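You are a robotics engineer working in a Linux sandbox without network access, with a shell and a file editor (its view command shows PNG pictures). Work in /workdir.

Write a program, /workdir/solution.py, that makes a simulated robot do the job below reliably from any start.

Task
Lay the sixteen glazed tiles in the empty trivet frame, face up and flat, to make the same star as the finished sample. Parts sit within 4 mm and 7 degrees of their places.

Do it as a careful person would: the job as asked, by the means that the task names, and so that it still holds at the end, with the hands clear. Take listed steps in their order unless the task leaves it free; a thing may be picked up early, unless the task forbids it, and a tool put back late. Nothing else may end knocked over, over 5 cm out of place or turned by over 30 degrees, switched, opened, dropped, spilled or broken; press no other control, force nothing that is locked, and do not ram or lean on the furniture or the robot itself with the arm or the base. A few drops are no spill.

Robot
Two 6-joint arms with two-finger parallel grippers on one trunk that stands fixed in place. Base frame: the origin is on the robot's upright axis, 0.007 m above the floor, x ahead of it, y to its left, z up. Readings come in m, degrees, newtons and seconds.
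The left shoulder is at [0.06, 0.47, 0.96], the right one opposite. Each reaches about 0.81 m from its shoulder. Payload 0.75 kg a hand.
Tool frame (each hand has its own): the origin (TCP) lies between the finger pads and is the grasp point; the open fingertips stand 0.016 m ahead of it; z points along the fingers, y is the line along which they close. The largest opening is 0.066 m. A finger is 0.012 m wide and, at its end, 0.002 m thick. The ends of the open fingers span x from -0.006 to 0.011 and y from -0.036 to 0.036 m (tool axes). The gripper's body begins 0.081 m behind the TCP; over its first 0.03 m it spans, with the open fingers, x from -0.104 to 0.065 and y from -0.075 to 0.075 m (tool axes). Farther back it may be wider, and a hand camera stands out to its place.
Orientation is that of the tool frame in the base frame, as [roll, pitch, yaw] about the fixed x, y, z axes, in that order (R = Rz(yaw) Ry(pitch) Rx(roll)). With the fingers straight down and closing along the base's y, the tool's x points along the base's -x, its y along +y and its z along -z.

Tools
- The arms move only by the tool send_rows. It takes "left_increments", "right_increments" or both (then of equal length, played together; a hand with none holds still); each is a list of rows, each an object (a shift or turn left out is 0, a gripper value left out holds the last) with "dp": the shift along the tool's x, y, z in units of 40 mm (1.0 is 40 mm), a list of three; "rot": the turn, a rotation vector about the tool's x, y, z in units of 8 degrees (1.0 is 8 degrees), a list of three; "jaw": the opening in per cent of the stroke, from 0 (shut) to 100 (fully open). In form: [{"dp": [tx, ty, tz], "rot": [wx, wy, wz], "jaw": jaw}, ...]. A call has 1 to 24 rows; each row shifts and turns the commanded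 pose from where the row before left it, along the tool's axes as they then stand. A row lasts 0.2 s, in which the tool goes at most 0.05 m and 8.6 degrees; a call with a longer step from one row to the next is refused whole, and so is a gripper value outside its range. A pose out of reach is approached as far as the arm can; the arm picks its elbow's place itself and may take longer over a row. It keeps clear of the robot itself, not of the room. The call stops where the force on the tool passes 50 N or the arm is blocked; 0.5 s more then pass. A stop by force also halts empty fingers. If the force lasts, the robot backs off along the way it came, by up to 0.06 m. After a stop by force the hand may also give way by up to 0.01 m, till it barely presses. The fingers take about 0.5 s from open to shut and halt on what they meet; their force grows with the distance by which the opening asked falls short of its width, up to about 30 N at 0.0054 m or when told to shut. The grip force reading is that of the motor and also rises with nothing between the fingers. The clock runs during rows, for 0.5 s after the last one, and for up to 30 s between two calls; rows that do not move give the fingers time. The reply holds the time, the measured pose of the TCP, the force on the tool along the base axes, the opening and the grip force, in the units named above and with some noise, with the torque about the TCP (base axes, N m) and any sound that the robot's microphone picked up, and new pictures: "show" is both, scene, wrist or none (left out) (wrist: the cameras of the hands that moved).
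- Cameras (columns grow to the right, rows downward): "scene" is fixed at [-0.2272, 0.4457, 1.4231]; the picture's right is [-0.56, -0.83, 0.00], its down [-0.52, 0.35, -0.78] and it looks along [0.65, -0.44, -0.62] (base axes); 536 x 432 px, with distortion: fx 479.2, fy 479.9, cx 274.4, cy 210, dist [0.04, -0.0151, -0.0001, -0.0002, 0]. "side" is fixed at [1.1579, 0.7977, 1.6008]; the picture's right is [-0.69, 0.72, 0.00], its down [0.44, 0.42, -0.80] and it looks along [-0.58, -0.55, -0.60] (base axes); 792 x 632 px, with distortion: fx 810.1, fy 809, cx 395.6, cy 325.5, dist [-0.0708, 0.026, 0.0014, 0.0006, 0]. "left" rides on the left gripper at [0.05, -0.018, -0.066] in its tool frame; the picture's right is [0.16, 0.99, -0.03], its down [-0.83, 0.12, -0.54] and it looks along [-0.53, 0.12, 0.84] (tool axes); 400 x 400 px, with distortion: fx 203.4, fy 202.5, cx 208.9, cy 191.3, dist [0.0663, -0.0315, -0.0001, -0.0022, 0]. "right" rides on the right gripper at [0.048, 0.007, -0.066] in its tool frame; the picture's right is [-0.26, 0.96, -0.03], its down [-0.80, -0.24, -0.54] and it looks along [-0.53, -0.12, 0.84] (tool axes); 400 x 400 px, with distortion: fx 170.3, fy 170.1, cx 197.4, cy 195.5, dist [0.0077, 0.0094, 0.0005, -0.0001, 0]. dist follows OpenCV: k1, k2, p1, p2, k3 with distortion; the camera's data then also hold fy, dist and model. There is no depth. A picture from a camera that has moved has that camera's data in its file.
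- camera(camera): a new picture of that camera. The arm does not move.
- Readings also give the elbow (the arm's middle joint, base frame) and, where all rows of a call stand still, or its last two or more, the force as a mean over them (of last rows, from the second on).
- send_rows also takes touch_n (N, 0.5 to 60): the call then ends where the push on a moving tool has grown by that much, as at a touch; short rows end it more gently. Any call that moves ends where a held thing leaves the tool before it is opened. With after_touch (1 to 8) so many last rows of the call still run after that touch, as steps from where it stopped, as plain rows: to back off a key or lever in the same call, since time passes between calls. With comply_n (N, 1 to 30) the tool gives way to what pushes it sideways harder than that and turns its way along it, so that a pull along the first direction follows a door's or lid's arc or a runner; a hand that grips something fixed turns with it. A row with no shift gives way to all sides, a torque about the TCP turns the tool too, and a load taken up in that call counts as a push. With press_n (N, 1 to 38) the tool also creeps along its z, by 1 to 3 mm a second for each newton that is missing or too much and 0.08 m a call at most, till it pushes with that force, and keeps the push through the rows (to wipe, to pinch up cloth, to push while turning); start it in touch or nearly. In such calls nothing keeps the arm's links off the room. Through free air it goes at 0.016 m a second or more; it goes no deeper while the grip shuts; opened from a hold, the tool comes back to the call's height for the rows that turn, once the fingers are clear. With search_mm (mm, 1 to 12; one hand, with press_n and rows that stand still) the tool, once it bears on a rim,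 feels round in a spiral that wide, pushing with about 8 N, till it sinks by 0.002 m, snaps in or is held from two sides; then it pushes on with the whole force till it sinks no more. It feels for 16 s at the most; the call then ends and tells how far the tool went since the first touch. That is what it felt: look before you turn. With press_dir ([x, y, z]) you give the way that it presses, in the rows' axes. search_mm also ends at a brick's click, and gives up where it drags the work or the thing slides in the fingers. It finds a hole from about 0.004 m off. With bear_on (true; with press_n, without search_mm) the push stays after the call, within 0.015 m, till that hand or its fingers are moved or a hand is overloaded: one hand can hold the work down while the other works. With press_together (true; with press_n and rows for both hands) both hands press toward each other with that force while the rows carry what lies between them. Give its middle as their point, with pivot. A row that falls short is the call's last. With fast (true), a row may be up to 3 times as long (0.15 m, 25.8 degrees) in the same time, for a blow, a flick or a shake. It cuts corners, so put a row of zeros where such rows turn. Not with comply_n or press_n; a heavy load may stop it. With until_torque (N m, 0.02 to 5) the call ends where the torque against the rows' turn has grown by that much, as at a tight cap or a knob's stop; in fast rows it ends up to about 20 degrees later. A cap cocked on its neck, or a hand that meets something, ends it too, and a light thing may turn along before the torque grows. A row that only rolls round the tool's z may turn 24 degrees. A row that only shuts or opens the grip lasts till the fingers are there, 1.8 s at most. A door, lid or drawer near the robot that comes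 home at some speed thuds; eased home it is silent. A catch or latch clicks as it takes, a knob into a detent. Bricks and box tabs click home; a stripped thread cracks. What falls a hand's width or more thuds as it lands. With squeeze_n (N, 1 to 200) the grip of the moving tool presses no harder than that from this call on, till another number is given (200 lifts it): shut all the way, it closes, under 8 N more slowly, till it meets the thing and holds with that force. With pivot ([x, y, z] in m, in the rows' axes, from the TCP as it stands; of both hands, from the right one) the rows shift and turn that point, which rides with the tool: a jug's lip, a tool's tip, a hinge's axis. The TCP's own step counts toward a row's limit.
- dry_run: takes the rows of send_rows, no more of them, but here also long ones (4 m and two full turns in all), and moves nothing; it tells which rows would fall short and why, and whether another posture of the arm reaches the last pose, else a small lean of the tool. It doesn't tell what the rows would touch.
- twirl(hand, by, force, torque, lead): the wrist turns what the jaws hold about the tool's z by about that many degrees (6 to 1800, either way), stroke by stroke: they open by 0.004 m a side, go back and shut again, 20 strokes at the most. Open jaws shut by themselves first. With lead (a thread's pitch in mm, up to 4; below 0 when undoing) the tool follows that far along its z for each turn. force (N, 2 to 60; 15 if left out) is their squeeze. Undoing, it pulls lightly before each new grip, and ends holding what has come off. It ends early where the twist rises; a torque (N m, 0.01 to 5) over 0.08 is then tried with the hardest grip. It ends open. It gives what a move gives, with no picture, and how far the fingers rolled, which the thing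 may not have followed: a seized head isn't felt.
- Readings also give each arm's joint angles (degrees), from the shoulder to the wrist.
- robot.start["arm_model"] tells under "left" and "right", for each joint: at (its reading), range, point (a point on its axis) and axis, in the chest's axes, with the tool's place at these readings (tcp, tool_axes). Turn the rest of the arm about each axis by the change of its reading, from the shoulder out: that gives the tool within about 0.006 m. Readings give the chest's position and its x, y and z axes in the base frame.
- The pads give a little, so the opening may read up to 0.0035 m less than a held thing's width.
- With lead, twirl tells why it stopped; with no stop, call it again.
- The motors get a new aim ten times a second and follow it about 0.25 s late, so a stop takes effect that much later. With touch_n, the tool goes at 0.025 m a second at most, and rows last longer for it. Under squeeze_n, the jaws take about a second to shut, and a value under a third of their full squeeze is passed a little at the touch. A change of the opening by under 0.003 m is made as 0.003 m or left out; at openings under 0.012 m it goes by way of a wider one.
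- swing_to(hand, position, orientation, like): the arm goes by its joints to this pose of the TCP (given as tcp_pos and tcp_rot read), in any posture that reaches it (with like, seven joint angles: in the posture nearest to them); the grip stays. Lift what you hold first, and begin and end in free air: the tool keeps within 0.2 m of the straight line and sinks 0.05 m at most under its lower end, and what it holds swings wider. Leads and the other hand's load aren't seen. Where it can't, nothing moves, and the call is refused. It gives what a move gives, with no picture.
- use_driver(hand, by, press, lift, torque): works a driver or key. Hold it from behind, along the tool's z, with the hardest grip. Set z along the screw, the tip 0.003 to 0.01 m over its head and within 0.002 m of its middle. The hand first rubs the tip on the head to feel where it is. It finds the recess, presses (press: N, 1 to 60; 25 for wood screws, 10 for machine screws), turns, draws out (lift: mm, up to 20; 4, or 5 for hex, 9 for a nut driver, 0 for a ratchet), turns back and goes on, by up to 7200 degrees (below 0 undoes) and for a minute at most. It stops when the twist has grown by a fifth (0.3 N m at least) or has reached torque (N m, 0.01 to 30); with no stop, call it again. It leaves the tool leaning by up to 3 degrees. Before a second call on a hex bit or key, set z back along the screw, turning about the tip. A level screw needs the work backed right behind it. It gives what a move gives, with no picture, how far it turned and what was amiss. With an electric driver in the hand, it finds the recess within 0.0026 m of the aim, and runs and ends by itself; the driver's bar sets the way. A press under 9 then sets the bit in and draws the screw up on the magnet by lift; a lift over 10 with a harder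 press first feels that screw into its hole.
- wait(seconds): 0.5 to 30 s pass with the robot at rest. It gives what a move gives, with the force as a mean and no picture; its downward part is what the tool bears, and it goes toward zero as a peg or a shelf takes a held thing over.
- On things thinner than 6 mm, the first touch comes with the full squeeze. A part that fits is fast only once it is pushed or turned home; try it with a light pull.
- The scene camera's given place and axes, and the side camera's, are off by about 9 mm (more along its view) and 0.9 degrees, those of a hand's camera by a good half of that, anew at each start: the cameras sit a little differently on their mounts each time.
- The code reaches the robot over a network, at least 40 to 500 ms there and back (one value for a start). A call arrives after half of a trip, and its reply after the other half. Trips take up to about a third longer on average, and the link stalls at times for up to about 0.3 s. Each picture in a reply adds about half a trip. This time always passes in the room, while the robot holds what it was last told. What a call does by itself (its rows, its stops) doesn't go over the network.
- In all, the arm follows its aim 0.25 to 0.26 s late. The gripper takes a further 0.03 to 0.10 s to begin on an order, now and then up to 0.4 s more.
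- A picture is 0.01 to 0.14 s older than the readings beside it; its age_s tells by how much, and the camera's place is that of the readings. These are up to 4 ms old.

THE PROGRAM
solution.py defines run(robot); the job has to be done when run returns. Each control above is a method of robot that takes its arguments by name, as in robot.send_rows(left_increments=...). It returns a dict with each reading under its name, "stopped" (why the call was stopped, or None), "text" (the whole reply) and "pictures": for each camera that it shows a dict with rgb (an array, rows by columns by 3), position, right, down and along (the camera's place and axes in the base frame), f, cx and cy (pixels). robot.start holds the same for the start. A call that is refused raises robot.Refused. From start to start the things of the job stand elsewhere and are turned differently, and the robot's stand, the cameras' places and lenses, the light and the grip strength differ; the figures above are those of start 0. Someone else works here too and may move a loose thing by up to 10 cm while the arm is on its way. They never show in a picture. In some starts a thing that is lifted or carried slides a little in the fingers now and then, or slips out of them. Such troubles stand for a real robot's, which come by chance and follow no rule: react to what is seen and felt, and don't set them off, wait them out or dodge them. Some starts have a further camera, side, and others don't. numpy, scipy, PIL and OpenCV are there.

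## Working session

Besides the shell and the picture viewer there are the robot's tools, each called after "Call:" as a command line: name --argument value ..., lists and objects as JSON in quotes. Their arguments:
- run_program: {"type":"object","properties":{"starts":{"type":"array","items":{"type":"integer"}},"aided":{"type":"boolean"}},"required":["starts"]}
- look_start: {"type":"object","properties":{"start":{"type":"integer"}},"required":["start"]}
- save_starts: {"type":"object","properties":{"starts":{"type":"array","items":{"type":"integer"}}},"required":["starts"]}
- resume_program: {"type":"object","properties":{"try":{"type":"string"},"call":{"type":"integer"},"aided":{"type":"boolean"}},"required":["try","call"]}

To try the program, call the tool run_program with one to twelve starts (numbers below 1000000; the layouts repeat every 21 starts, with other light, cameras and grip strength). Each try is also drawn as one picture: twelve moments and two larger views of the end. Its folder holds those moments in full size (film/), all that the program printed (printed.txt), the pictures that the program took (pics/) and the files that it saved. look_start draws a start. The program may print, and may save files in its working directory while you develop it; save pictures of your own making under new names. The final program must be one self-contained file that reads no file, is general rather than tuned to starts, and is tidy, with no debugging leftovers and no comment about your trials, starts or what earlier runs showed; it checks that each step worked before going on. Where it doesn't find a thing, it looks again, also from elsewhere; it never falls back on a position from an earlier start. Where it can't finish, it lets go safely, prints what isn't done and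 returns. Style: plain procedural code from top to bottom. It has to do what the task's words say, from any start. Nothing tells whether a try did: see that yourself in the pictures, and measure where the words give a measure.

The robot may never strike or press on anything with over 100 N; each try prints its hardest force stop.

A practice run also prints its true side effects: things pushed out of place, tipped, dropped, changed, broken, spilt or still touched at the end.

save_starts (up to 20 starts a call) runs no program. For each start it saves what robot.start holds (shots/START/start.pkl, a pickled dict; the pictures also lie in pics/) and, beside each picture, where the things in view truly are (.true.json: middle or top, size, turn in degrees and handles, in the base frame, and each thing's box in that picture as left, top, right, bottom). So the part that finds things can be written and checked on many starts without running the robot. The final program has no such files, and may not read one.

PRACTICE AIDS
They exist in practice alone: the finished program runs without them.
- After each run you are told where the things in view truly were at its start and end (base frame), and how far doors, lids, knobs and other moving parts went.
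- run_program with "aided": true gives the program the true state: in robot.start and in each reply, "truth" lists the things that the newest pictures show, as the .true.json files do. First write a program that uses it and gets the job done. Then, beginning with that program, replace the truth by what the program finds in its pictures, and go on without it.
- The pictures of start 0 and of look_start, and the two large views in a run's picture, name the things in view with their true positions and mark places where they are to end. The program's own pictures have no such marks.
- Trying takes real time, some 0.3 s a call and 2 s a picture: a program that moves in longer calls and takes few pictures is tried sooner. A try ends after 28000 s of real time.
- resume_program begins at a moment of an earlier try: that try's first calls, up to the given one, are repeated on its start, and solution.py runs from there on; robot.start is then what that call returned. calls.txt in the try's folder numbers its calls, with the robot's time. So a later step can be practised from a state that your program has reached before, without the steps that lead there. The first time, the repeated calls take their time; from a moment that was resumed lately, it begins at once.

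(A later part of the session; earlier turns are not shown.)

```bash
cd /workdir && cat src/a_base.py src/d_plan.py
```

```text
"""Lay the sixteen glazed tiles in the trivet frame so that they repeat the sample's star.

Lengths are in metres, angles in degrees, and poses are 4 x 4 matrices.  The pose of a tile or
of a frame sits in the middle of its top face, with x toward a corner (a diamond's sharp one).
The sixteen slots are numbered round the frame: even ones take diamonds, odd ones squares.
"""
from collections import Counter
from contextlib import suppress
from itertools import product

import cv2
import numpy as np
from numpy.linalg import inv, norm
from scipy.optimize import least_squares, linear_sum_assignment
from scipy.spatial.transform import Rotation

# The arms.  Joints: waist, shoulder, elbow, forearm roll, wrist pitch, wrist roll.
SHOULDER = np.array([0.06, 0.47, 0.96])
UPPER_ARM = np.array([0.0595, 0.0, 0.3])
FOREARM = 0.3
HAND = 0.1998
JOINT_LOW = np.array([-120.0, -100.0, 22.0, -174.8, 8.0, -174.8])
JOINT_HIGH = np.array([120.0, 69.8, 175.0, 174.8, 125.0, 174.8])
SHOULDER_STOP = 69.2
JOINT_MARGIN = np.array([3.0, 1.3, 5.0, 5.0, 4.0, 1.3])
PARKED = np.array([24.0, -11.0, 104.0, 0.0, 87.0, 0.0])
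# First guess of how far a joint's aim must lie from its goal, going down and going up.
JOINT_LAG = np.array([[-0.16, -2.3, -0.8, -0.18, -0.27, -0.17], [0.17, -0.4, -0.12, 0.18, 0.2, 0.2]])

# The gripper, in tool axes: corners of a fingertip and how its edges run back toward the wrist.
STROKE = 0.066
FINGER_TIP = np.array([[0.0091, 0.002, 0.016], [0.0091, 0.0, 0.016],
                       [-0.0007, 0.0, 0.016], [-0.0007, 0.002, 0.016]])
FINGER_RUN = np.array([[0.2, 0.436, -1.0], [0.2, 0.098, -1.0],
                       [-0.358, 0.098, -1.0], [-0.358, 0.436, -1.0]])
PINCH = np.array([0.0035, 0.0, 0.016])
BODY = np.array([(x, side * y, z) for x, y in ((-0.1, 0.015), (-0.05, 0.075), (0.065, 0.075))
                 for side in (-1, 0, 1) for z in (-0.093, -0.2)])
PLATFORM_FRONT = 0.215
PLATFORM_TOP = 0.84

# The trivet at nominal size; the cameras measure the scale that goes with these.
FRAME_RADIUS = 0.125
FRAME_HEIGHT = 0.0178
MARK_RADIUS = 0.0985
MARK_STAR = (0.0086, 0.0037)
PITCH = 0.0414
THICKNESS = 0.0139
PROUD = 0.0045
BEVEL = 0.0007
GLAZE_DEPTH = 0.002
FOOT_RADIUS = 0.026
WIDTH = {"square": 0.0405, "diamond": 0.0282}
HALF_ANGLE = {"square": 45.0, "diamond": 22.5}

# For each glaze: its hue, and the mix of red, green and blue in which it stands out despite glare.
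HUE = {"red": 2, "yellow": 32, "green": 148, "blue": 237}
CONTRAST = {"red": (0.55, -0.5, 0.07), "yellow": (0.05, 0.4, -0.18), "green": (-0.8, 0.8, 0.0),
            "blue": (-0.25, -0.25, 0.5), "white": (0.0, 0.2, 0.2)}
MAT_TINT = 0.06 + 0.03j

ALLOWED_SHIFT = 0.004
ALLOWED_TURN = 7.0
GRIP_DEPTH = 0.006
HOVER = 0.04
WORK_RADIUS = 0.45
PATIENCE = 12
job = {}


class Stuck(Exception):
    """The job cannot go on."""


class Hindered(Stuck):
    """A move was refused or cut short."""


# ---------------------------------------------------------------------------- geometry

def about_z(angle):
    c, s = np.cos(np.radians(angle)), np.sin(np.radians(angle))
    return np.array([[c, -s, 0], [s, c, 0], [0, 0, 1]])


def about_y(angle):
    c, s = np.cos(np.radians(angle)), np.sin(np.radians(angle))
    return np.array([[c, 0, s], [0, 1, 0], [-s, 0, c]])


def rigid(rotation, place):
    pose = np.eye(4)
    pose[:3, :3], pose[:3, 3] = rotation, place
    return pose


def level(place, yaw=0.0):
    return rigid(about_z(yaw), place)


def motion(change):
    """The pose of a shift (three values) and a rotation vector (three more)."""
    return rigid(cv2.Rodrigues(np.radians(change[3:6]))[0], change[:3])


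def apply(pose, points):
    return points @ pose[:3, :3].T + pose[:3, 3]


def raised(pose, height):
    return level((0, 0, height)) @ pose


def apart(first, second):
    return norm((first - second)[:3, 3])


def bearing(vector):
    return np.degrees(np.arctan2(vector[1], vector[0]))


def slope(pose):
    return np.degrees(np.arccos(np.clip(pose[2, 2], -1, 1)))


def solve(misfit, spread, start=None):
    """Robust least squares; the unknowns are expected within about `spread` of zero."""
    def residuals(values):
        return np.r_[np.arcsinh(misfit(values * spread)), values]
    spread = np.array(spread, float)
    first = np.zeros(len(spread)) if start is None else start / spread
    return least_squares(residuals, first, method="lm", ftol=1e-5).x * spread


def sized(length):
    return length * job["scale"]


def marks():
    """The eight white marks on a frame's rim."""
    angles = np.arange(8) * np.pi / 4
    return sized(MARK_RADIUS) * np.c_[np.cos(angles), np.sin(angles), np.zeros(8)]


def corners(shape):
    half, angle = sized(WIDTH[shape]) / 2, np.radians(HALF_ANGLE[shape])
    x, y = half / np.sin(angle), half / np.cos(angle)
    return np.array([[x, 0, 0], [0, y, 0], [-x, 0, 0], [0, -y, 0]])


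def girth(shape):
    """Points all round the lower part of a tile's sides."""
    ends = corners(shape) - [0, 0, 0.01]
    return np.vstack(np.linspace(ends, np.roll(ends, 1, 0), 5))


def outside(tile, points):
    """How far points lie outside a tile's outline."""
    x, y, _ = np.abs(apply(inv(tile["pose"]), points)).T
    angle = np.radians(HALF_ANGLE[tile["shape"]])
    return x * np.sin(angle) + y * np.cos(angle) - sized(WIDTH[tile["shape"]]) / 2


def slot_shape(slot):
    return "square" if slot % 2 else "diamond"


def slot_pose(slot):
    """Where a slot's tile belongs, in the frame's axes."""
    radius = PITCH * (1 + np.sqrt(0.5) if slot % 2 else np.cos(np.pi / 8))
    return level((0, 0, 0), 22.5 * slot) @ level(sized(np.array([radius, 0, PROUD])))


def symmetries(shape):
    return [level((0, 0, 0), yaw) for yaw in range(0, 360, 90 if shape == "square" else 180)]


def turned_like(shape, pose, model):
    """Of the poses in which a tile looks the same, the one nearest to `model`."""
    return min((pose @ symmetry for symmetry in symmetries(shape)),
               key=lambda option: norm(option - model))


def kind(tile):
    return tile["shape"], tile["colour"]


def slot_tile(slot):
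    """The tile that a slot holds, or that it is to get."""
    return {"shape": slot_shape(slot), "colour": job["pattern"][slot],
            "pose": job["frame"] @ job["laid"].get(slot, slot_pose(slot))}


def open_slots():
    return [slot for slot in range(16) if slot not in job["laid"]]


def known_tiles():
    return job["loose"] + [slot_tile(slot) for slot in job["laid"]]


def over_frame(pose):
    return apart(pose, job["frame"]) < sized(FRAME_RADIUS)


def mat_height():
    return job["frame"][2, 3] - sized(FRAME_HEIGHT)


# ---------------------------------------------------------------------------- the arms

def forward(arm, joints):
    upper = about_z(-arm["side"] * joints[0]) @ about_y(joints[1])
    fore = upper @ about_y(joints[2])
    tool = (fore @ about_z(-arm["side"] * joints[3]) @ about_y(joints[4])
            @ about_z(-arm["side"] * joints[5]))
    wrist = arm["shoulder"] + upper @ UPPER_ARM + FOREARM * fore[:, 2]
    return rigid(tool, wrist + HAND * tool[:, 2])


def inverse(arm, pose):
    """Joints for a pose; out of reach, the elbow comes out straighter than its limit."""
    wrist = pose[:3, 3] - HAND * pose[:3, 2] - arm["shoulder"]
    span, upper = norm(wrist), norm(UPPER_ARM)
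    crook = bearing(UPPER_ARM[[2, 0]])
    cosines = [(upper ** 2 + span ** 2 - FOREARM ** 2) / (2 * upper * span),
               (span ** 2 - upper ** 2 - FOREARM ** 2) / (2 * upper * FOREARM), wrist[2] / span]
    lift, bend, lean = np.degrees(np.arccos(np.clip(cosines, -1, 1)))
    rest = (about_z(bearing(wrist)) @ about_y(lean - lift + bend)).T @ pose[:3, :3]
    return np.array([-arm["side"] * bearing(wrist), lean - lift - crook, bend + crook,
                     -arm["side"] * bearing(rest[:, 2]), slope(rest),
                     -arm["side"] * bearing(rest[2] * [-1, 1, 0])])


def tool_pose(arm, joints):
    """Where the tool truly is when the motors read these angles."""
    return arm["base_error"] @ forward(arm, joints + arm["offsets"]) @ arm["tool_error"]


def joints_for(arm, pose):
    return inverse(arm, inv(arm["base_error"]) @ pose @ inv(arm["tool_error"])) - arm["offsets"]


def read_pose(arm):
    turn = Rotation.from_euler("xyz", job["reading"][arm["name"] + "_tcp_rot"], degrees=True)
    return rigid(turn.as_matrix(), job["reading"][arm["name"] + "_tcp_pos"])


def read_joints(arm):
    return inverse(arm, read_pose(arm))


def read_opening(arm):
    return job["reading"][arm["name"] + "_gripper_width"]


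def tool_now(arm):
    return tool_pose(arm, read_joints(arm))


def leeway(arm, joints):
    """How far each joint is from its limits; the shoulder's stop is met at a true angle."""
    highest = JOINT_HIGH.copy()
    highest[1] = min(highest[1], SHOULDER_STOP - arm["offsets"][1])
    return np.minimum(joints - JOINT_LOW, highest - joints)


def within_limits(arm, joints, margin=JOINT_MARGIN):
    return bool(np.all(leeway(arm, joints) > margin))


def leaning(heading, tilt):
    """The tool's axes with the fingers tilted toward `heading` and the camera on top."""
    return about_z(heading) @ about_y(180 - tilt) @ about_z(180)


def finger(side, opening, back):
    """The corners of a finger's cross-section, `back` from its tip."""
    return (FINGER_TIP + back * FINGER_RUN + [0, opening / 2, 0]) * [1, side, 1]


def finger_ends(opening):
    """Points along the edges of the last part of both fingers."""
    return np.vstack([finger(side, opening, back)
                      for side, back in product((1, -1), np.linspace(0, 0.015, 16))])


def swing(arm, joints):
    joints = np.clip(joints, JOINT_LOW, JOINT_HIGH)
    pose = forward(arm, joints)
    turn = Rotation.from_matrix(pose[:3, :3]).as_euler("xyz", degrees=True)
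    try:
        job["reading"] = job["robot"].swing_to(
            hand=arm["name"], position=pose[:3, 3].tolist(), orientation=turn.tolist(),
            like=np.insert(joints, 2, 0.0).tolist())
        trouble = job["reading"]["stopped"]
        arm["aim"] = read_joints(arm) if trouble else joints
    except job["robot"].Refused as refusal:
        trouble = str(refusal)
    if trouble:
        dbg("HINDERED", trouble, pose[:3, 3], joints)  #DBG
        job["setbacks"] += 3 * [tool_pose(arm, joints)]
        raise Hindered(trouble)


def come_to_rest():
    job["reading"] = job["robot"].wait(seconds=0.5)


def set_opening(arm, opening):
    rows = [{"jaw": float(np.clip(100 * opening / STROKE, 0, 100))}, {"dp": [0, 0, 0]}]
    job["reading"] = job["robot"].send_rows(**{arm["name"] + "_increments": rows})


def parked(arm):
    return np.array_equal(arm["aim"], PARKED)


def park(arm):
    if not parked(arm):
        swing(arm, PARKED)


def lag(arm, joints, way):
    """How far the aim must lead for the soft joints to come to rest at `joints`."""
    lead = arm["lag"].mean(0) + way * (arm["lag"][1] - arm["lag"][0]) / 2
    upper, fore = np.radians([joints[1] + 11, joints[1] + joints[2]])
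    lead[1] *= max(0.75 * np.sin(upper) + 0.4 * np.sin(fore), 0.2)
    return lead


def head_for(arm, pose):
    """A short, straight move that allows for the joints' sag and friction; gives their ways."""
    now, goal = read_joints(arm), joints_for(arm, pose)
    way = np.clip((goal - now) / 0.2, -1, 1)
    taut = now + lag(arm, now, 0.6 * way)
    if np.max((taut - arm["aim"]) * way) > 0.9:
        swing(arm, taut)
    swing(arm, goal + lag(arm, goal, way))
    return way


def step(arm, pose):
    """Move through free air, come to rest, and learn from where the joints have stopped."""
    way = head_for(arm, pose)
    come_to_rest()
    arm["bias"] = np.clip(joints_for(arm, pose) - read_joints(arm), -0.6, 0.6)
    trace("step", arm, way=way, miss=arm["bias"], aim=arm["aim"], err=(tool_now(arm) - pose)[:3, 3])  #DBG
    arm["lag"] += 0.08 * arm["bias"] * np.array([way == -1, way == 1])


def miss(arm, joints, pose):
    """The way from the fingertips at these joint angles to those of a pose."""
    return apply(pose, PINCH) - apply(tool_pose(arm, joints), PINCH)


def creep(arm, pose):
    """A fine move of the fingertips, sideways or down; gives the way that is still left."""
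    now, aim = read_joints(arm), forward(arm, arm["aim"])
    low, high = (lag(arm, now, way) + arm["bias"] for way in (-1, 1))
    goal = raised(pose, min(-miss(arm, now, pose)[2] - 0.0002, 0))
    for _ in range(80):
        joints = inverse(arm, aim)
        rest = np.clip(now, joints - high, joints - low)
        aim[:3, 3] += 0.5 * miss(arm, rest, goal)
    swing(arm, joints)
    come_to_rest()
    arm["bias"] = np.clip(arm["bias"] + 0.4 * (rest - read_joints(arm)), -0.6, 0.6)
    trace("creep", arm, now=now, goal=rest, way=0, miss=rest - read_joints(arm), aim=arm["aim"], err=-miss(arm, read_joints(arm), pose), rot=diff(pose, tool_now(arm))[3:])  #DBG
    return miss(arm, read_joints(arm), pose)


def sink(arm, pose):
    """Creep down to a pose, with a second try if need be; False if something bears the hand."""
    return any(creep(arm, pose)[2] > -0.003 for _ in range(2))


def lower(arm, pose, clear, tolerance):
    """Line up `clear` above a pose and come straight down; False if something is in the way."""
    step(arm, raised(pose, clear + 0.008))
    for height in (0.0035, 0.002, 0.0015):
        if norm(creep(arm, raised(pose, clear + height))[:2]) < 2 * tolerance:
            break
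    if not all(sink(arm, raised(pose, height)) for height in np.arange(0, clear, 0.0045)[:0:-1]):
        return False
    for attempt in range(3):
        left = creep(arm, pose)
        arrived = left[2] > 0.0004 or (left[2] > -0.001 and norm(left[:2]) < tolerance)
        if arrived or (attempt and left[2] < -0.003):
            break
    dbg("  lowered", -left * 1000, attempt)  #DBG
    return left[2] > -0.0025


def touch_down(arm, pose):
    """Feel down from just above a pose till the hand or its load bears on something."""
    step(arm, raised(pose, 0.012))
    for height in np.arange(0.008, -0.018, -0.003):
        if not sink(arm, raised(pose, height)):
            return


def route(arm, start, end, margin=-2.0):
    """Poses along the straight way between two poses, or None if the arm cannot follow it."""
    turn = Rotation.from_matrix(end[:3, :3] @ start[:3, :3].T).as_rotvec()
    shift = end[:3, 3] - start[:3, 3]
    fewest = 1 + int(max(norm(shift) / 0.08, norm(turn) / 0.4))
    for count in (fewest, 2 * fewest, 4 * fewest):
        poses = [rigid(cv2.Rodrigues(share * turn)[0] @ start[:3, :3], start[:3, 3] + share * shift)
                 for share in np.linspace(0, 1, count + 1)]
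        joints = np.array([joints_for(arm, pose) for pose in poses])
        if not within_limits(arm, joints[1:], margin):
            break
        if np.abs(np.diff(joints, axis=0)).max() < 40:
            return poses[1:]
    return None


def travel(arm, pose):
    """Bring the empty hand to a pose in free air, with the other arm out of the way."""
    for other in job["arms"]:
< truncated lines 422-427 >
...ised(pose, 0.02), pose]
    for waypoint in poses:
        goal = joints_for(arm, waypoint)
        swing(arm, goal + lag(arm, goal, np.sign(goal - read_joints(arm))))
    come_to_rest()


# ---------------------------------------------------------------------------- choosing moves

TILTS = (12, 18, 24, 30, 34, 38, 42)
# At the edge of reach a tile may be let go leaning a little, and a square may be set down
# inward and askew, to be pushed home afterwards.  Each entry is a cost and a motion.
LEANS = [(0, np.eye(4))] + [
    (lean / 2, raised(motion([0, 0, 0, *lean * about_z(axis)[0]]), -0.008) @ level((0, 0, 0.008)))
    for lean, axis in product((2, 4, 6, 8), range(0, 360, 45))]
SHORTFALLS = [(2.2 + 100 * inward, level((-inward, 0, 0), askew))
              for inward, askew in product((0.004, 0.012, 0.022, 0.035), (0, 6, -6))]
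# Places where a tile can wait, ahead of the frame's middle and to its left.
SPOTS = [(-0.2, 0), (-0.2, 0.09), (-0.2, -0.09), (-0.2, 0.18), (-0.2, -0.18),
         *product((-0.1, 0, 0.1), (0.19, -0.19, 0.27, -0.27))]
AWKWARD = 3
RUN_UP = 0.0035
SIDE_GIVE = 0.0014


def bench():
    """Level axes on the mat under the sample's middle, with x pointing away from the robot."""
    return level([*job["sample"][:2, 3], mat_height()], bearing(-job["sample"][:, 2]))


def sample_gap(points):
    """How far points lie from the sample and its stand."""
    x, y, z = apply(inv(bench()), points).T
    return np.max([-x - 0.09 + 0.4 * z, np.abs(y) - 0.135, z - 0.26], 0)


def in_work_area(pose):
    return (apart(pose, job["frame"]) < WORK_RADIUS and -0.02 < pose[2, 3] - mat_height() < 0.06
            and sample_gap(pose[:3, 3]) > 0)


def body_clearance(pose):
    """The gap between the gripper's body and the work, the sample or the robot's platform."""
    points = apply(pose, BODY)
    inside = norm(points[:, :2] - job["frame"][:2, 3], axis=1) < sized(FRAME_RADIUS) + 0.015
    gaps = [points[:, 2] - mat_height() - sized(np.where(inside, FRAME_HEIGHT + PROUD, THICKNESS)),
            np.maximum(points[:, 0] - PLATFORM_FRONT, points[:, 2] - PLATFORM_TOP),
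            np.maximum(pose[0, 3] - PLATFORM_FRONT, pose[2, 3] - PLATFORM_TOP) - 0.035]
    if job["sample"] is not None:
        gaps.append(sample_gap(np.vstack([points, apply(pose, PINCH)])))
    return min(gap.min() for gap in gaps)


def free_gap(points, ignored=None):
    """The least distance from these points to the frame's rim or to a tile."""
    x, y, z = apply(inv(job["frame"]), points).T
    recess = [sized(PITCH) * (1 + np.sqrt(0.5)) - np.abs(about_z(yaw)[:2, :2] @ [x, y]).max(0)
              for yaw in (22.5, 67.5)]
    gaps = [np.max([np.hypot(x, y) - sized(FRAME_RADIUS), z, *recess], 0)]
    for tile in known_tiles():
        if tile is not ignored and norm(tile["pose"][:3, 3] - points[0]) < 0.14:
            gaps.append(np.maximum(outside(tile, points), apply(inv(tile["pose"]), points)[:, 2]))
    return np.min(gaps)


def strain(arm, pose, caution=1.0):
    """How awkward a pose near the table is for an arm: infinite where it cannot be taken."""
    joints, margin = joints_for(arm, pose), caution * JOINT_MARGIN
    if not (within_limits(arm, joints, margin)
            and within_limits(arm, joints_for(arm, raised(pose, HOVER)), margin)):
        return np.inf
    gap = body_clearance(pose)
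    if gap < caution * 0.005:
        return np.inf
    nearness = [0.7 / leeway(arm, joints)[1], 20 / (joints[2] - 11), 12 / joints[4], 0.01 / gap]
    setbacks = sum(norm((pose - old)[:2, 3]) < 0.01 and norm(pose - old) < 0.25
                   for old in job["setbacks"])
    return np.sum(np.square(nearness)) + setbacks


def dipping(heading, tilt):
    """The tool's pose with the fingertips at the depth of a grip under the origin."""
    axes = leaning(heading, tilt)
    return rigid(axes, [*-(axes @ PINCH)[:2], -GRIP_DEPTH - (FINGER_TIP @ axes[2]).min()])


def grips(shape):
    """Tool poses, in a tile's axes, that pinch the upper half of two opposite sides."""
    angle = HALF_ANGLE[shape]
    return [dipping(heading, tilt)
            for tilt, heading in product(TILTS, (angle, -angle, 180 + angle, 180 - angle))]


def open_width(tile):
    return sized(WIDTH[tile["shape"]]) + 0.008


def best_pick(arm, tile, pose, grip, caution=1.0):
    """The cost and the tool's pose for taking or leaving a tile at `pose`, if need be askew."""
    for askew in (0, 6, -6):
        tool = pose @ level((0, 0, 0), askew) @ grip
        cost = strain(arm, tool, caution)
        if cost < np.inf:
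            gap = free_gap(apply(tool, finger_ends(open_width(tile))), tile)
            return cost + 0.5 * abs(askew) + 1500 * max(0.003 - gap, 0), tool
    return np.inf, None


def hemmed_in(slot):
    return any((slot + turn) % 16 in job["laid"] for turn in (1, -1))


def brink(slot):
    """The height of the rim or of the tiles round a slot, over that of a laid tile."""
    return -sized(PROUD) if slot % 2 and not hemmed_in(slot) else 0.0


def slot_targets(arm, slot, grip, caution, thorough=True):
    """The ways to let a tile go in a slot, as (cost, its pose), with the fingertips clear."""
    shape, targets = slot_shape(slot), []
    options = [option for option in LEANS if option[0] * caution < 2.2]
    if brink(slot) < 0:
        options = sorted(options + SHORTFALLS, key=lambda option: option[0])
    home, tips = job["frame"] @ slot_pose(slot), apply(grip, finger_ends(sized(WIDTH[shape])))
    for symmetry in symmetries(shape):
        if norm(apply(home @ symmetry @ grip, np.array([0, 0, -HAND])) - arm["shoulder"]) > 0.65:
            continue
        for extra, change in options:
            pose = home @ change @ symmetry
            pose = raised(pose, home[2, 3] + brink(slot) + 0.0033 - apply(pose, tips)[:, 2].min())
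            cost = extra + strain(arm, pose @ grip, caution)
            if cost < np.inf:
                targets.append((cost, pose))
                if not thorough:
                    break
    return targets


def free_spots(tile):
    """For each place where a tile can wait, the poses in which it has room there."""
    for ahead, aside in SPOTS:
        spot = job["frame"][:3, 3] + bench()[:3, :3] @ [ahead, aside, 0]
        poses = [level([*spot[:2], mat_height() + sized(THICKNESS)], yaw)
                 for yaw in range(0, 360, 15)]
        yield [pose for pose in poses if free_gap(apply(pose, girth(tile["shape"])), tile) > 0.015]


def carrying(pose, grip):
    """The tool's pose when a tile that belongs at `pose` hangs just clear of everything."""
    top = max(job["frame"][2, 3] + sized(PROUD + THICKNESS), pose[2, 3]) + 0.012
    return raised(pose, top + slope(pose) / 2000 - pose[2, 3]) @ grip


def cheapest(moves):
    return min(filter(None, moves), key=lambda move: move["cost"], default=None)


def best_move(ways, pose, picks, targets):
    """The cheapest of the (arm, grip) ways to bring a tile from `pose` to a target, or None."""
    moves = [{"cost": first + second, "arm": arm, "grip": grip, "target": target}
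             for (arm, grip), first, options in zip(ways, picks, targets)
             for second, target in options if first + second < np.inf]
    for move in sorted(moves, key=lambda move: move["cost"]):
        if route(move["arm"], carrying(pose, move["grip"]),
                 carrying(move["target"], move["grip"]), 1.0):
            return move
    return None


def ways_to_hold(shape):
    return list(product(job["arms"], grips(shape)))


def pick_costs(tile, pose):
    return [best_pick(arm, tile, pose, grip)[0] for arm, grip in ways_to_hold(tile["shape"])]


def relay_move(tile, picks, targets):
    """A move to a free spot from which one of the arms can bring the tile to its slot."""
    ways, moves = ways_to_hold(tile["shape"]), []
    for poses in free_spots(tile) if min(picks) < np.inf else []:
        for pose in poses:
            costs = pick_costs(tile, pose)
            onward = best_move(ways, pose, costs, targets)
            if onward:
                moves.append(best_move(ways, tile["pose"], picks,
                                       [[(cost + onward["cost"], pose)] for cost in costs]))
        if any(moves):
            break
    return cheapest(moves)


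def side_of(shape, pose, side):
    """The ends and the normal of the side that faces a quadrant of a tile's axes."""
    mirror = [*side, 1]
    normal = about_z(90 - HALF_ANGLE[shape])[:, 0] * mirror
    return apply(pose, corners(shape)[[1, 0]] * mirror), pose[:3, :3] @ normal


def pushed_pose(tile, point, shift):
    """Where a tile slides and turns to when a point of it is pushed by `shift`."""
    lever = np.cross(point - tile["pose"][:3, 3], shift)[2] / norm(shift)
    share = FOOT_RADIUS ** 2 / (FOOT_RADIUS ** 2 + lever ** 2)
    turn = np.degrees(share * norm(shift) * lever / FOOT_RADIUS ** 2)
    return level(share * shift) @ tile["pose"] @ level((0, 0, 0), turn)


def best_push(tile, point, shift):
    """The cheapest way to push a point on a tile's edge with shut fingers, or None."""
    pushes, way = [], shift / norm(shift)
    for turn, tilt in product(range(-180, 180, 15), TILTS):
        tool = dipping(bearing(way) + turn, tilt)
        tips = apply(tool, finger_ends(0))
        tips = tips[tips[:, 2] < 0] * [1, 1, 0]
        touch = level(point - tips[tips @ way > (tips @ way).max() - 0.0003].mean(0)) @ tool
        give = SIDE_GIVE * min(abs(turn), 120) / 90
        start, end = level(-RUN_UP * way) @ touch, level(shift + give * way) @ touch
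        for arm in job["arms"]:
            cost = max(strain(arm, start), strain(arm, end)) + max(abs(turn) / 90 - 1, 0)
            pushes.append({"cost": cost, "arm": arm, "start": start, "end": end, "tile": tile,
                           "target": pushed_pose(tile, point, shift)})
    for push in sorted(pushes, key=lambda push: push["cost"]):
        if push["cost"] < np.inf and free_gap(apply(push["start"], finger_ends(0))) > 0.001:
            return push
    return None


def best_drag(tile, shifts):
    """The cheapest way to draw a tile along by its top, by one of the (cost, shift) pairs."""
    presses = [(arm, level(tile["pose"][:3, 3] + [0, 0, GRIP_DEPTH]) @ dipping(heading, tilt))
               for arm, heading, tilt in product(job["arms"], range(0, 360, 6), TILTS + (45,))]
    presses = sorted(presses, key=lambda press: strain(*press))[:12]
    drags = []
    for (arm, start), (cost, shift) in product(presses, shifts):
        end = level(shift) @ start
        cost += strain(arm, start) + strain(arm, end)
        if cost < np.inf and route(arm, start, end, 1.0):
            drags.append({"cost": cost, "arm": arm, "start": start, "end": end, "tile": tile,
                          "slot": None, "target": level(shift) @ tile["pose"]})
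    return cheapest(drags)


def freeing_drag(tile):
    """A way to draw a loose tile to where it is easy to grip, or None."""
    for length in (0.02, 0.04, 0.06, 0.085, 0.11):
        shifts = []
        for shift in (about_z(heading)[:, 0] * length for heading in range(0, 360, 20)):
            poses = [level(share * shift) @ tile["pose"] for share in (0.25, 0.5, 0.75, 1)]
            if min(free_gap(apply(pose, girth(tile["shape"])), tile) for pose in poses) > -0.001:
                shifts.append((min(pick_costs(tile, poses[-1])), shift))
        drag = best_drag(tile, [option for option in shifts if option[0] < AWKWARD / 2])
        if drag:
            return drag
    return None


def straying(slot):
    """How far a laid tile is off its place, as a share of what the job allows."""
    error = inv(slot_pose(slot)) @ job["laid"][slot]
    return max(norm(error[:2, 3]) / ALLOWED_SHIFT, abs(bearing(error[:, 0])) / ALLOWED_TURN)


def seating_push(tolerance):
    """A push on the laid tile that juts farthest into an open slot, or None if none is needed."""
    options = []
    for slot, hand in product(job["laid"], (1, -1)):
        tile = slot_tile(slot)
        ends, normal = side_of(tile["shape"], tile["pose"], (-1, hand))
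        border, across = side_of(tile["shape"], job["frame"] @ slot_pose(slot), (-1, hand))
        juts = (ends - border) @ across
        beyond = (slot + hand * (2 - slot % 2)) % 16
        if juts.max() > tolerance and beyond not in job["laid"] and job["jams"][slot] < 3:
            options.append((juts, slot, tile, ends, normal))
    for juts, slot, tile, ends, normal in sorted(options, key=lambda option: -option[0].max()):
        balance = 0.5 if slot % 2 else 0.15
        ideal = balance + 0.45 * (juts[1] - juts[0]) / max(np.interp(balance, (0, 1), juts), 5e-4)
        shares = np.array([np.clip(ideal, 0.15, 0.8), 0.15, 0.3, 0.5, 0.62, 0.75])
        for share in shares[np.abs(shares - ideal).argsort()]:
            stroke = np.clip(np.interp(share, (0, 1), juts) + 0.0002, 0.0005, 0.012)
            push = best_push(tile, ends[0] + share * (ends[1] - ends[0]), -stroke * normal)
            if push:
                dbg("SEAT", slot, juts * 1000, ideal, share)  #DBG
                return dict(push, slot=slot)
    return None


def next_move(caution):
    """Share the loose tiles out among the open slots and choose what to do first.

    A tile astray on the frame goes first, then the squares, then the diamonds side by side;
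    slots that are hard to reach are filled while there is still room round them.
    """
    slots, tiles = open_slots(), job["loose"]
    targets = [[slot_targets(arm, slot, grip, caution, thorough=False)
                for arm, grip in ways_to_hold(slot_shape(slot))] for slot in slots]
    picks = [pick_costs(tile, tile["pose"]) for tile in tiles]
    costs, moves = np.full((len(slots), len(tiles)), 1000.0), {}
    for (row, slot), (column, tile) in product(enumerate(slots), enumerate(tiles)):
        if kind(tile) == kind(slot_tile(slot)):
            move = best_move(ways_to_hold(tile["shape"]), tile["pose"], picks[column], targets[row])
            moves[row, column], costs[row, column] = move, move["cost"] if move else 12

    def urgency(pair):
        slot = slots[pair[0]]
        if over_frame(tiles[pair[1]]["pose"]):
            return 1000
        hardship = min((cost for own in targets[pair[0]] for cost, _ in own), default=0)
        beside = any((slot + turn) % 16 in job["laid"] for turn in (2, -2))
        return hardship + (100 if slot % 2 else 20 * beside)

    pairs = [pair for pair in zip(*linear_sum_assignment(costs)) if pair in moves]
    for row, column in sorted(pairs, key=urgency, reverse=True):
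        if min(picks[column]) > AWKWARD and job["drags"] < 12:
            drag = freeing_drag(tiles[column])
            if drag:
                return drag
        if moves[row, column]:
            return dict(moves[row, column], tile=tiles[column], slot=slots[row])
        move = relay_move(tiles[column], picks[column], targets[row])
        if move:
            return dict(move, tile=tiles[column], slot=None)
    return None
```

```bash
cd /workdir && sed -n 415,433p src/a_base.py; cat src/e_act.py src/z_dev.py
```

```text
            return poses[1:]
    return None


def travel(arm, pose):
    """Bring the empty hand to a pose in free air, with the other arm out of the way."""
    for other in job["arms"]:
        if other is not arm:
            park(other)
    poses = route(arm, tool_now(arm), pose)
    if poses is None:
        park(arm)
        poses = [raised(pose, 0.02), pose]
    for waypoint in poses:
        goal = joints_for(arm, waypoint)
        swing(arm, goal + lag(arm, goal, np.sign(goal - read_joints(arm))))
    come_to_rest()


# ---------------------------------------------------------------------------- checking the work

def check_laid(view):
    """Measure the laid tiles anew; gives the slots whose tiles the picture shows lying flat."""
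    frame, shown = locate_frame(view), set()
    for slot, known in job["laid"].items() if frame is not None else []:
        pose = see_tile(view, slot_tile(slot), frame @ known)
        if pose is not None:
            note_laid(slot, inv(frame) @ pose)
            shown.add(slot)
    dbg("  laid", " ".join("%d:%.1f,%.1f,%.1f" % (s, *diff(slot_pose(s), job["laid"][s])[[0, 1, 5]]) for s in sorted(shown)))  #DBG
    return shown


def note_laid(slot, pose):
    flat = level([*pose[:2, 3], sized(PROUD)], bearing(pose[:, 0]))
    job["laid"][slot] = turned_like(slot_shape(slot), flat, slot_pose(slot))


def track_down(tile):
    """Look from several sides for a tile that has left its pose, and note where it lies."""
    dbg("TRACK", kind(tile), tile["pose"][:3, 3])  #DBG
    point = np.r_[tile["pose"][:2, 3], job["frame"][2, 3]]
    arm = min(job["arms"], key=lambda arm: norm(point - arm["shoulder"]))
    views = list(filter(None, (look_at(arm, point, 0.2, turn, tilt)
                               for turn, tilt in ((-55, 30), (-15, 8), (-15, 42)))))
    for view in views:
        check_laid(view)
    pose = find_stray(views, tile, [tile["pose"], raised(tile["pose"], -THICKNESS)])
    if pose is None:
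        return False
    for slot in open_slots():
        wanted = slot_tile(slot)
        found = turned_like(tile["shape"], pose, wanted["pose"])
        error, tip = inv(wanted["pose"]) @ found, apply(found, corners(tile["shape"])[0])
        if (kind(wanted) == kind(tile) and slope(error) < 4 and error[2, 3] < 0.0025
                and outside(wanted, tip) < 0.003 and abs(bearing(error[:, 0])) < 12):
            note_laid(slot, inv(job["frame"]) @ pose)
            return True
    job["loose"].append(dict(tile, pose=pose, off_mat=True))
    return True


def confirm(arm, tile, slot):
    """Check that a tile just left lies as expected, in its slot or loose; else look for it."""
    view = look(arm)
    if slot is None:
        pose = see_tile(view, tile, tile["pose"])
        if pose is not None:
            job["loose"].append(dict(tile, pose=pose))
            return
    else:
        note_laid(slot, inv(job["frame"]) @ tile["pose"])
        if slot in check_laid(view):
            return
        del job["laid"][slot]
    track_down(tile)


def inspect():
    """Find the frame anew and look at every laid tile; True if they all lie where they should."""
    view, pose = search_frame()
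    job["frame"] = level([*pose[:2, 3], job["frame"][2, 3]], bearing(pose[:, 0]))
    locate_frame(view)
    before, doubtful = set(job["laid"]), set(job["laid"])
    for view in (view for arm in job["arms"] for view in take_views(arm, FRAME_VIEWS[1:3])):
        doubtful -= check_laid(view)
        if not doubtful:
            break
    for slot in doubtful:
        tile = slot_tile(slot)
        del job["laid"][slot]
        track_down(tile)
    return before <= set(job["laid"])


def missing_tiles():
    wanted = Counter(kind(slot_tile(slot)) for slot in open_slots())
    return wanted - Counter(map(kind, job["loose"]))


def search_tiles():
    """Look all round for the tiles that the open slots still lack."""
    dbg("SEARCH", missing_tiles())  #DBG
    job["searches"] += 1
    for plans, arm in product((TILE_VIEWS, WIDE_VIEWS, FRAME_VIEWS[:3]), job["arms"]):
        views = []
        for view in take_views(arm, plans):
            note_tiles(view)
            views.append(view)
            if not missing_tiles():
                return
        for shape, colour in missing_tiles():
            tile = {"shape": shape, "colour": colour}
            pose = find_stray(views, tile)
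            if pose is not None and track_down(dict(tile, pose=pose)) and not missing_tiles():
                return


# ---------------------------------------------------------------------------- handling tiles

def holding(arm, tile):
    return abs(read_opening(arm) - sized(WIDTH[tile["shape"]])) < 0.006


def see_grip(view, tile, grip):
    """The tool's pose in the held tile's axes, as a picture shows it, or None."""
    tool, fits = tool_pose(view["arm"], view["joints"]), []
    for pivot in (0, 15, -15, 35, -35) if holding(view["arm"], tile) else ():
        guess = grip @ level(PINCH) @ rigid(about_y(pivot), (0, 0, 0)) @ level(-PINCH)
        change, support = fit_tile(tile, [(view, tool @ inv(guess))],
                                   (0.004, 0.004, 0.0007, 3, 3, 3), (10, 5, 2, 1.5))
        fits.append((support, inv(change) @ guess))
        dbg("  held", pivot, diff(np.eye(4), change), support, job["swell"], job["rms"])  #DBG
        if support > 0.75:
            break
    support, seen = max(fits, key=lambda fit: fit[0], default=(0, None))
    return seen if support > 0.55 else None


def rise(arm):
    tool = tool_now(arm)
    step(arm, raised(tool, np.clip(job["frame"][2, 3] + 0.05 - apply(tool, PINCH)[2], 0, HOVER)))


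def release(arm):
    set_opening(arm, read_opening(arm) + 0.0045)
    rise(arm)


def pick(arm, tile, grip):
    """Take hold of a loose tile; gives the tool's pose in the tile's axes, or None."""
    travel(arm, raised(best_pick(arm, tile, tile["pose"], grip)[1], HOVER))
    set_opening(arm, open_width(tile))
    view = look(arm)
    pose = see_tile(view, tile, tile["pose"])
    if pose is None:
        dbg("  not there", job["support"])  #DBG
        job["setbacks"].append(tool_now(arm))
        forget(tile)
        track_down(tile)
        return None
    dbg("  tile", diff(tile["pose"], pose), job["support"], job["swell"], job["rms"])  #DBG
    tile["pose"], tool = pose, best_pick(arm, tile, pose, grip, 0.3)[1]
    if tool is None:
        return None
    if not lower(arm, tool, GRIP_DEPTH, 0.0012):
        job["setbacks"] += [tool, tool]
        rise(arm)
        note_tiles(look(arm))
        return None
    grip = inv(pose) @ tool_now(arm)
    set_opening(arm, 0)
    dbg("  shut", read_opening(arm) * 1000, sized(WIDTH[tile["shape"]]) * 1000, job["reading"][arm["name"] + "_gripper_force"])  #DBG
    forget(tile)
    return grip


def carry(arm, tile, pose):
    """Take the held tile along the straight way to a tool pose; True if it gets there."""
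    poses = route(arm, tool_now(arm), pose)
    for waypoint in poses or []:
        if holding(arm, tile):
            head_for(arm, waypoint)
    come_to_rest()
    return poses is not None and holding(arm, tile)


def nearest_target(arm, grip, targets):
    """The cheapest of the (cost, pose) targets that the held tile can be carried to, or None."""
    for cost, pose in sorted(targets, key=lambda target: target[0]):
        if cost < np.inf and route(arm, tool_now(arm), carrying(pose, grip)):
            return pose
    return None


def set_down(arm, tile, grip, pose):
    """Leave the held tile at `pose` if that suits, or at a free spot; False if it is lost."""
    spots = [] if over_frame(pose) else [(0, level(pose[:3, 3], bearing(pose[:, 0])))]
    spots += [(3 + rank / 10, spot) for rank, poses in enumerate(free_spots(tile)) for spot in poses]
    for _, lean in LEANS:
        tools = [(rank, *best_pick(arm, tile, spot @ lean, grip, 0.2)) for rank, spot in spots]
        pose = nearest_target(arm, grip, [(rank + min(cost, 20), tool @ inv(grip))
                                          for rank, cost, tool in tools if tool is not None])
        if pose is not None:
            break
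    else:
        raise Stuck("there is no free place to leave a tile")
    if not carry(arm, tile, carrying(pose, grip)):
        return False
    touch_down(arm, pose @ grip)
    tile = dict(tile, pose=raised(pose, -miss(arm, read_joints(arm), pose @ grip)[2]), off_mat=True)
    dbg("  set down", (tile["pose"] - pose)[2, 3] * 1000, (pose - job["frame"])[:2, 3])  #DBG
    release(arm)
    confirm(arm, tile, None)
    return True


def insert(arm, tile, grip, slot):
    """Bring the held tile down into its slot and let it go there; False if that fails."""
    for _ in range(4):
        rough = nearest_target(arm, grip, slot_targets(arm, slot, grip, 0.45))
        if rough is None or not carry(arm, tile, carrying(rough, grip)):
            return False
        view = look(arm)
        grip = see_grip(view, tile, grip)
        if grip is None:
            return False
        frame = locate_frame(view, [apply(inv(grip), corners(tile["shape"]))])
        target = nearest_target(arm, grip, slot_targets(arm, slot, grip, 0.3))
        if frame is None or target is None:
            return False
        if norm(target - rough) > 0.3:
            continue
        home, target = frame @ slot_pose(slot), frame @ inv(job["frame"]) @ target
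        if lower(arm, target @ grip, sized(THICKNESS) - (target - home)[2, 3], 0.0006):
            grip = see_grip(look(arm), tile, grip)
            if grip is None:
                return False
            pose = tool_now(arm) @ inv(grip)
            heights = [apply(inv(home) @ one, corners(tile["shape"]))[:, 2] for one in (pose, target)]
            dbg("  in", diff(home, pose), "lean %.0f" % slope(inv(home) @ target), heights[0].max() * 1000)  #DBG
            if np.all(heights[0] < np.maximum(sized(THICKNESS) + brink(slot) - 0.0015,
                                              heights[1] + 0.002)):
                release(arm)
                confirm(arm, dict(tile, pose=pose), slot)
                return True
        dbg("  BLOCKED")  #DBG
        job["setbacks"].append(target @ grip)
        step(arm, carrying(target, grip))
    return False


def move_tile(move):
    """Bring a tile to its slot or to a place of hand-over, and find it again if that fails."""
    arm, tile, slot = move["arm"], move["tile"], move["slot"]
    dbg("MOVE", arm["name"], kind(tile), "slot", slot, "cost", move["cost"], "tilt", 180 - slope(move["grip"]))  #DBG
    felt = grip = pick(arm, tile, move["grip"])
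    if felt is None:
        return
    with suppress(Hindered):
        step(arm, carrying(tile["pose"], felt))
        grip = see_grip(look(arm), tile, felt)
        if grip is not None and (set_down(arm, tile, grip, move["target"]) if slot is None
                                 else insert(arm, tile, grip, slot)):
            return
    dbg("  FAILED", read_opening(arm))  #DBG
    last_held = tool_now(arm) @ inv(felt)
    rise(arm)
    if not (holding(arm, tile) and set_down(arm, tile, felt if grip is None else grip, tile["pose"])):
        stand_back()
        track_down(dict(tile, pose=last_held))
    job["setbacks"].append(tile["pose"] @ felt)
    inspect()


def drag_tile(drag):
    """Draw a tile along with the fingertips pressed lightly on its top."""
    arm, tile, slot, start, end = (drag[key] for key in ("arm", "tile", "slot", "start", "end"))
    dbg("DRAG", arm["name"], kind(tile), drag["cost"], "tilt", 180 - slope(start), (end - start)[:3, 3] * 1000)  #DBG
    job["drags"] += 1
    travel(arm, raised(start, HOVER))
    set_opening(arm, STROKE)
    pose = see_tile(look(arm), tile, tile["pose"])
    forget(tile)
    if pose is not None:
        correction = level((pose - tile["pose"])[:3, 3])
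        set_opening(arm, 0)
        lower(arm, raised(correction @ start, 0.002), 0, 0.002)
        creep(arm, raised(correction @ start, -0.005))
        for waypoint in np.linspace(start, end, 2 + int(apart(start, end) / 0.012))[1:]:
            head_for(arm, raised(correction @ waypoint, -0.005))
        come_to_rest()
        tile["pose"] = correction @ drag["target"]
        rise(arm)
        set_opening(arm, STROKE)
    confirm(arm, tile, slot)


def push_tile(push):
    """Push a tile along with shut fingers and see where it has got to."""
    arm, tile, slot, start, end = (push[key] for key in ("arm", "tile", "slot", "start", "end"))
    dbg("PUSH", arm["name"], kind(tile), slot, push["cost"], "tilt", 180 - slope(start), diff(tile["pose"], push["target"]))  #DBG
    travel(arm, raised(start, HOVER))
    set_opening(arm, 0)
    if lower(arm, start, GRIP_DEPTH, 0.0012):
        tile["pose"], length = push["target"], apart(start, end)
        for waypoint in np.linspace(start, end, 2 + int(length / 0.004))[1:-1]:
            creep(arm, waypoint)
        for _ in range(3):
            if creep(arm, end) @ (end - start)[:3, 3] < 0.0005 * length:
                break
        dbg("  pushed", diff(end, tool_now(arm)), _)  #DBG
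        creep(arm, end + (start - end) * RUN_UP / length)
    rise(arm)
    set_opening(arm, STROKE)
    confirm(arm, tile, slot)


def make_room():
    """Push back the laid tiles that jut into an open slot, but do not force one that is jammed."""
    for attempt in range(10):
        push = seating_push(0.0012 + 0.0001 * attempt)
        if not push:
            return
        slot, stroke = push["slot"], apart(push["target"], push["tile"]["pose"])
        before = job["laid"][slot]
        push_tile(push)
        job["jams"][slot] += apart(job["laid"].get(slot, before), before) < 0.3 * stroke


# ---------------------------------------------------------------------------- the whole job

def take_a_turn():
    """Do the next thing that the job needs; True once the star is finished and checked."""
    if not open_slots() and inspect():
        slot = max(job["laid"], key=straying)
        dbg("worst", slot, straying(slot))  #DBG
        if straying(slot) < 0.75 + 0.04 * min(job["drags"], 6):
            return True
        shift = (job["frame"] @ (slot_pose(slot) - job["laid"][slot]))[:3, 3]
        drag = best_drag(slot_tile(slot), [(0, shift)])
        if not drag or job["drags"] > 20:
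            raise Stuck("a tile stays too far off its place")
        drag_tile(dict(drag, slot=slot))
        return False
    if missing_tiles() and job["searches"] < 5:
        search_tiles()
    move = next_move(1.0) or next_move(0.6)
    if move and "grip" in move:
        move_tile(move)
    elif move:
        drag_tile(move)
    elif open_slots():
        raise Stuck("the remaining tiles cannot be found or reached")
    make_room()
    return False


def loaded(arm):
    return job["reading"][arm["name"] + "_gripper_force"] > 10 and 0.008 < read_opening(arm) < 0.06


def stand_back():
    """Set down whatever a hand still holds, and take both hands away from the work."""
    come_to_rest()
    for arm in job["arms"]:
        try:
            if loaded(arm):
                tool = tool_now(arm)
                touch_down(arm, raised(tool, job["frame"][2, 3] - apply(tool, PINCH)[2]))
                release(arm)
            elif not parked(arm):
                rise(arm)
            park(arm)
        except Hindered as trouble:
            print("The %s arm could not be taken back: %s" % (arm["name"], trouble))


def lay_tiles():
    """Go on turn by turn for as long as the star keeps growing."""
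    counts = []
    while len(counts) <= PATIENCE or max(counts[-PATIENCE:]) > max(counts[:-PATIENCE]):
        try:
            if take_a_turn():
                return
        except Hindered:
            stand_back()
            if any(map(loaded, job["arms"])):
                raise
        counts.append(len(job["laid"]))
    raise Stuck("too many moves have failed")


def run(robot):
    try:
        get_ready(robot)
        views = survey()
        read_sample()
        for view in views:
            note_tiles(view)
        dbg("found", len(job["loose"]), missing_tiles())  #DBG
        lay_tiles()
        print("All sixteen tiles are laid.")
    except (Stuck, robot.Refused) as trouble:
        print("Not done, with %d of the sixteen tiles laid: %s." % (len(job["laid"]), trouble))
    stand_back()




import pickle, copy, traceback, time, sys
np.set_printoptions(precision=2, suppress=True, linewidth=200)
DEV = dict(views=[], trace=[], lines=[], echo=False)
def fmt(a): return '%.2f' % a if isinstance(a, (float, np.floating)) else str(a)
def dbg(*a, quiet=False):
    s = '[%d|%d] ' % (len(DEV['views']) - 1, DEV.get('calls', 0)) + ' '.join(map(fmt, a)); DEV['lines'].append(s)
    if DEV['echo']: print(s)
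def diff(A, B):
    D = inv(A) @ B
    return np.r_[D[:3, 3] * 1000, np.degrees(cv2.Rodrigues(D[:3, :3])[0].ravel())]
def trace(tag, arm, **k): DEV['trace'].append(dict(k, tag=tag, h=arm['name'], n=len(DEV['views'])))
def keep(view):
    view['tag'] = sys._getframe(2).f_code.co_name
    view['state'] = copy.deepcopy({k: v for k, v in job.items() if k not in ('robot', 'reading', 'arms')})
    view['truth'] = DEV.get('truth')
    DEV['views'].append(view)
    if len(DEV['views']) == 300: raise Stuck('DEV view cap')
class Spy:
    def __init__(s, r): s.r = r; s.start = r.start; s.Refused = r.Refused
    def __getattr__(s, n):
        def f(**k):
            o = getattr(s.r, n)(**k); DEV['calls'] = DEV.get('calls', 0) + 1
            if o.get('truth'): DEV['truth'] = o['truth']
            t = [l for l in o.get('text', '').split('\n') if 'sound' in l.lower() or 'heard' in l.lower()]
            if t: dbg('SOUND', t)
            return o
        return f
real_run = globals().get('run')
def run(robot):
    t0 = time.time()
    try: real_run(Spy(robot))
    except BaseException: print(traceback.format_exc()[-900:])
    finally:
        pickle.dump(dict(DEV, job={k: v for k, v in job.items() if k != 'robot'}, start=robot.start), open('log.pkl', 'wb'))
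        open('dbg.txt', 'w').write('\n'.join(DEV['lines']) + '\n')
        print('real %.0f s, cpu %.0f s, %d views' % (time.time() - t0, time.process_time(), len(DEV['views'])))
```

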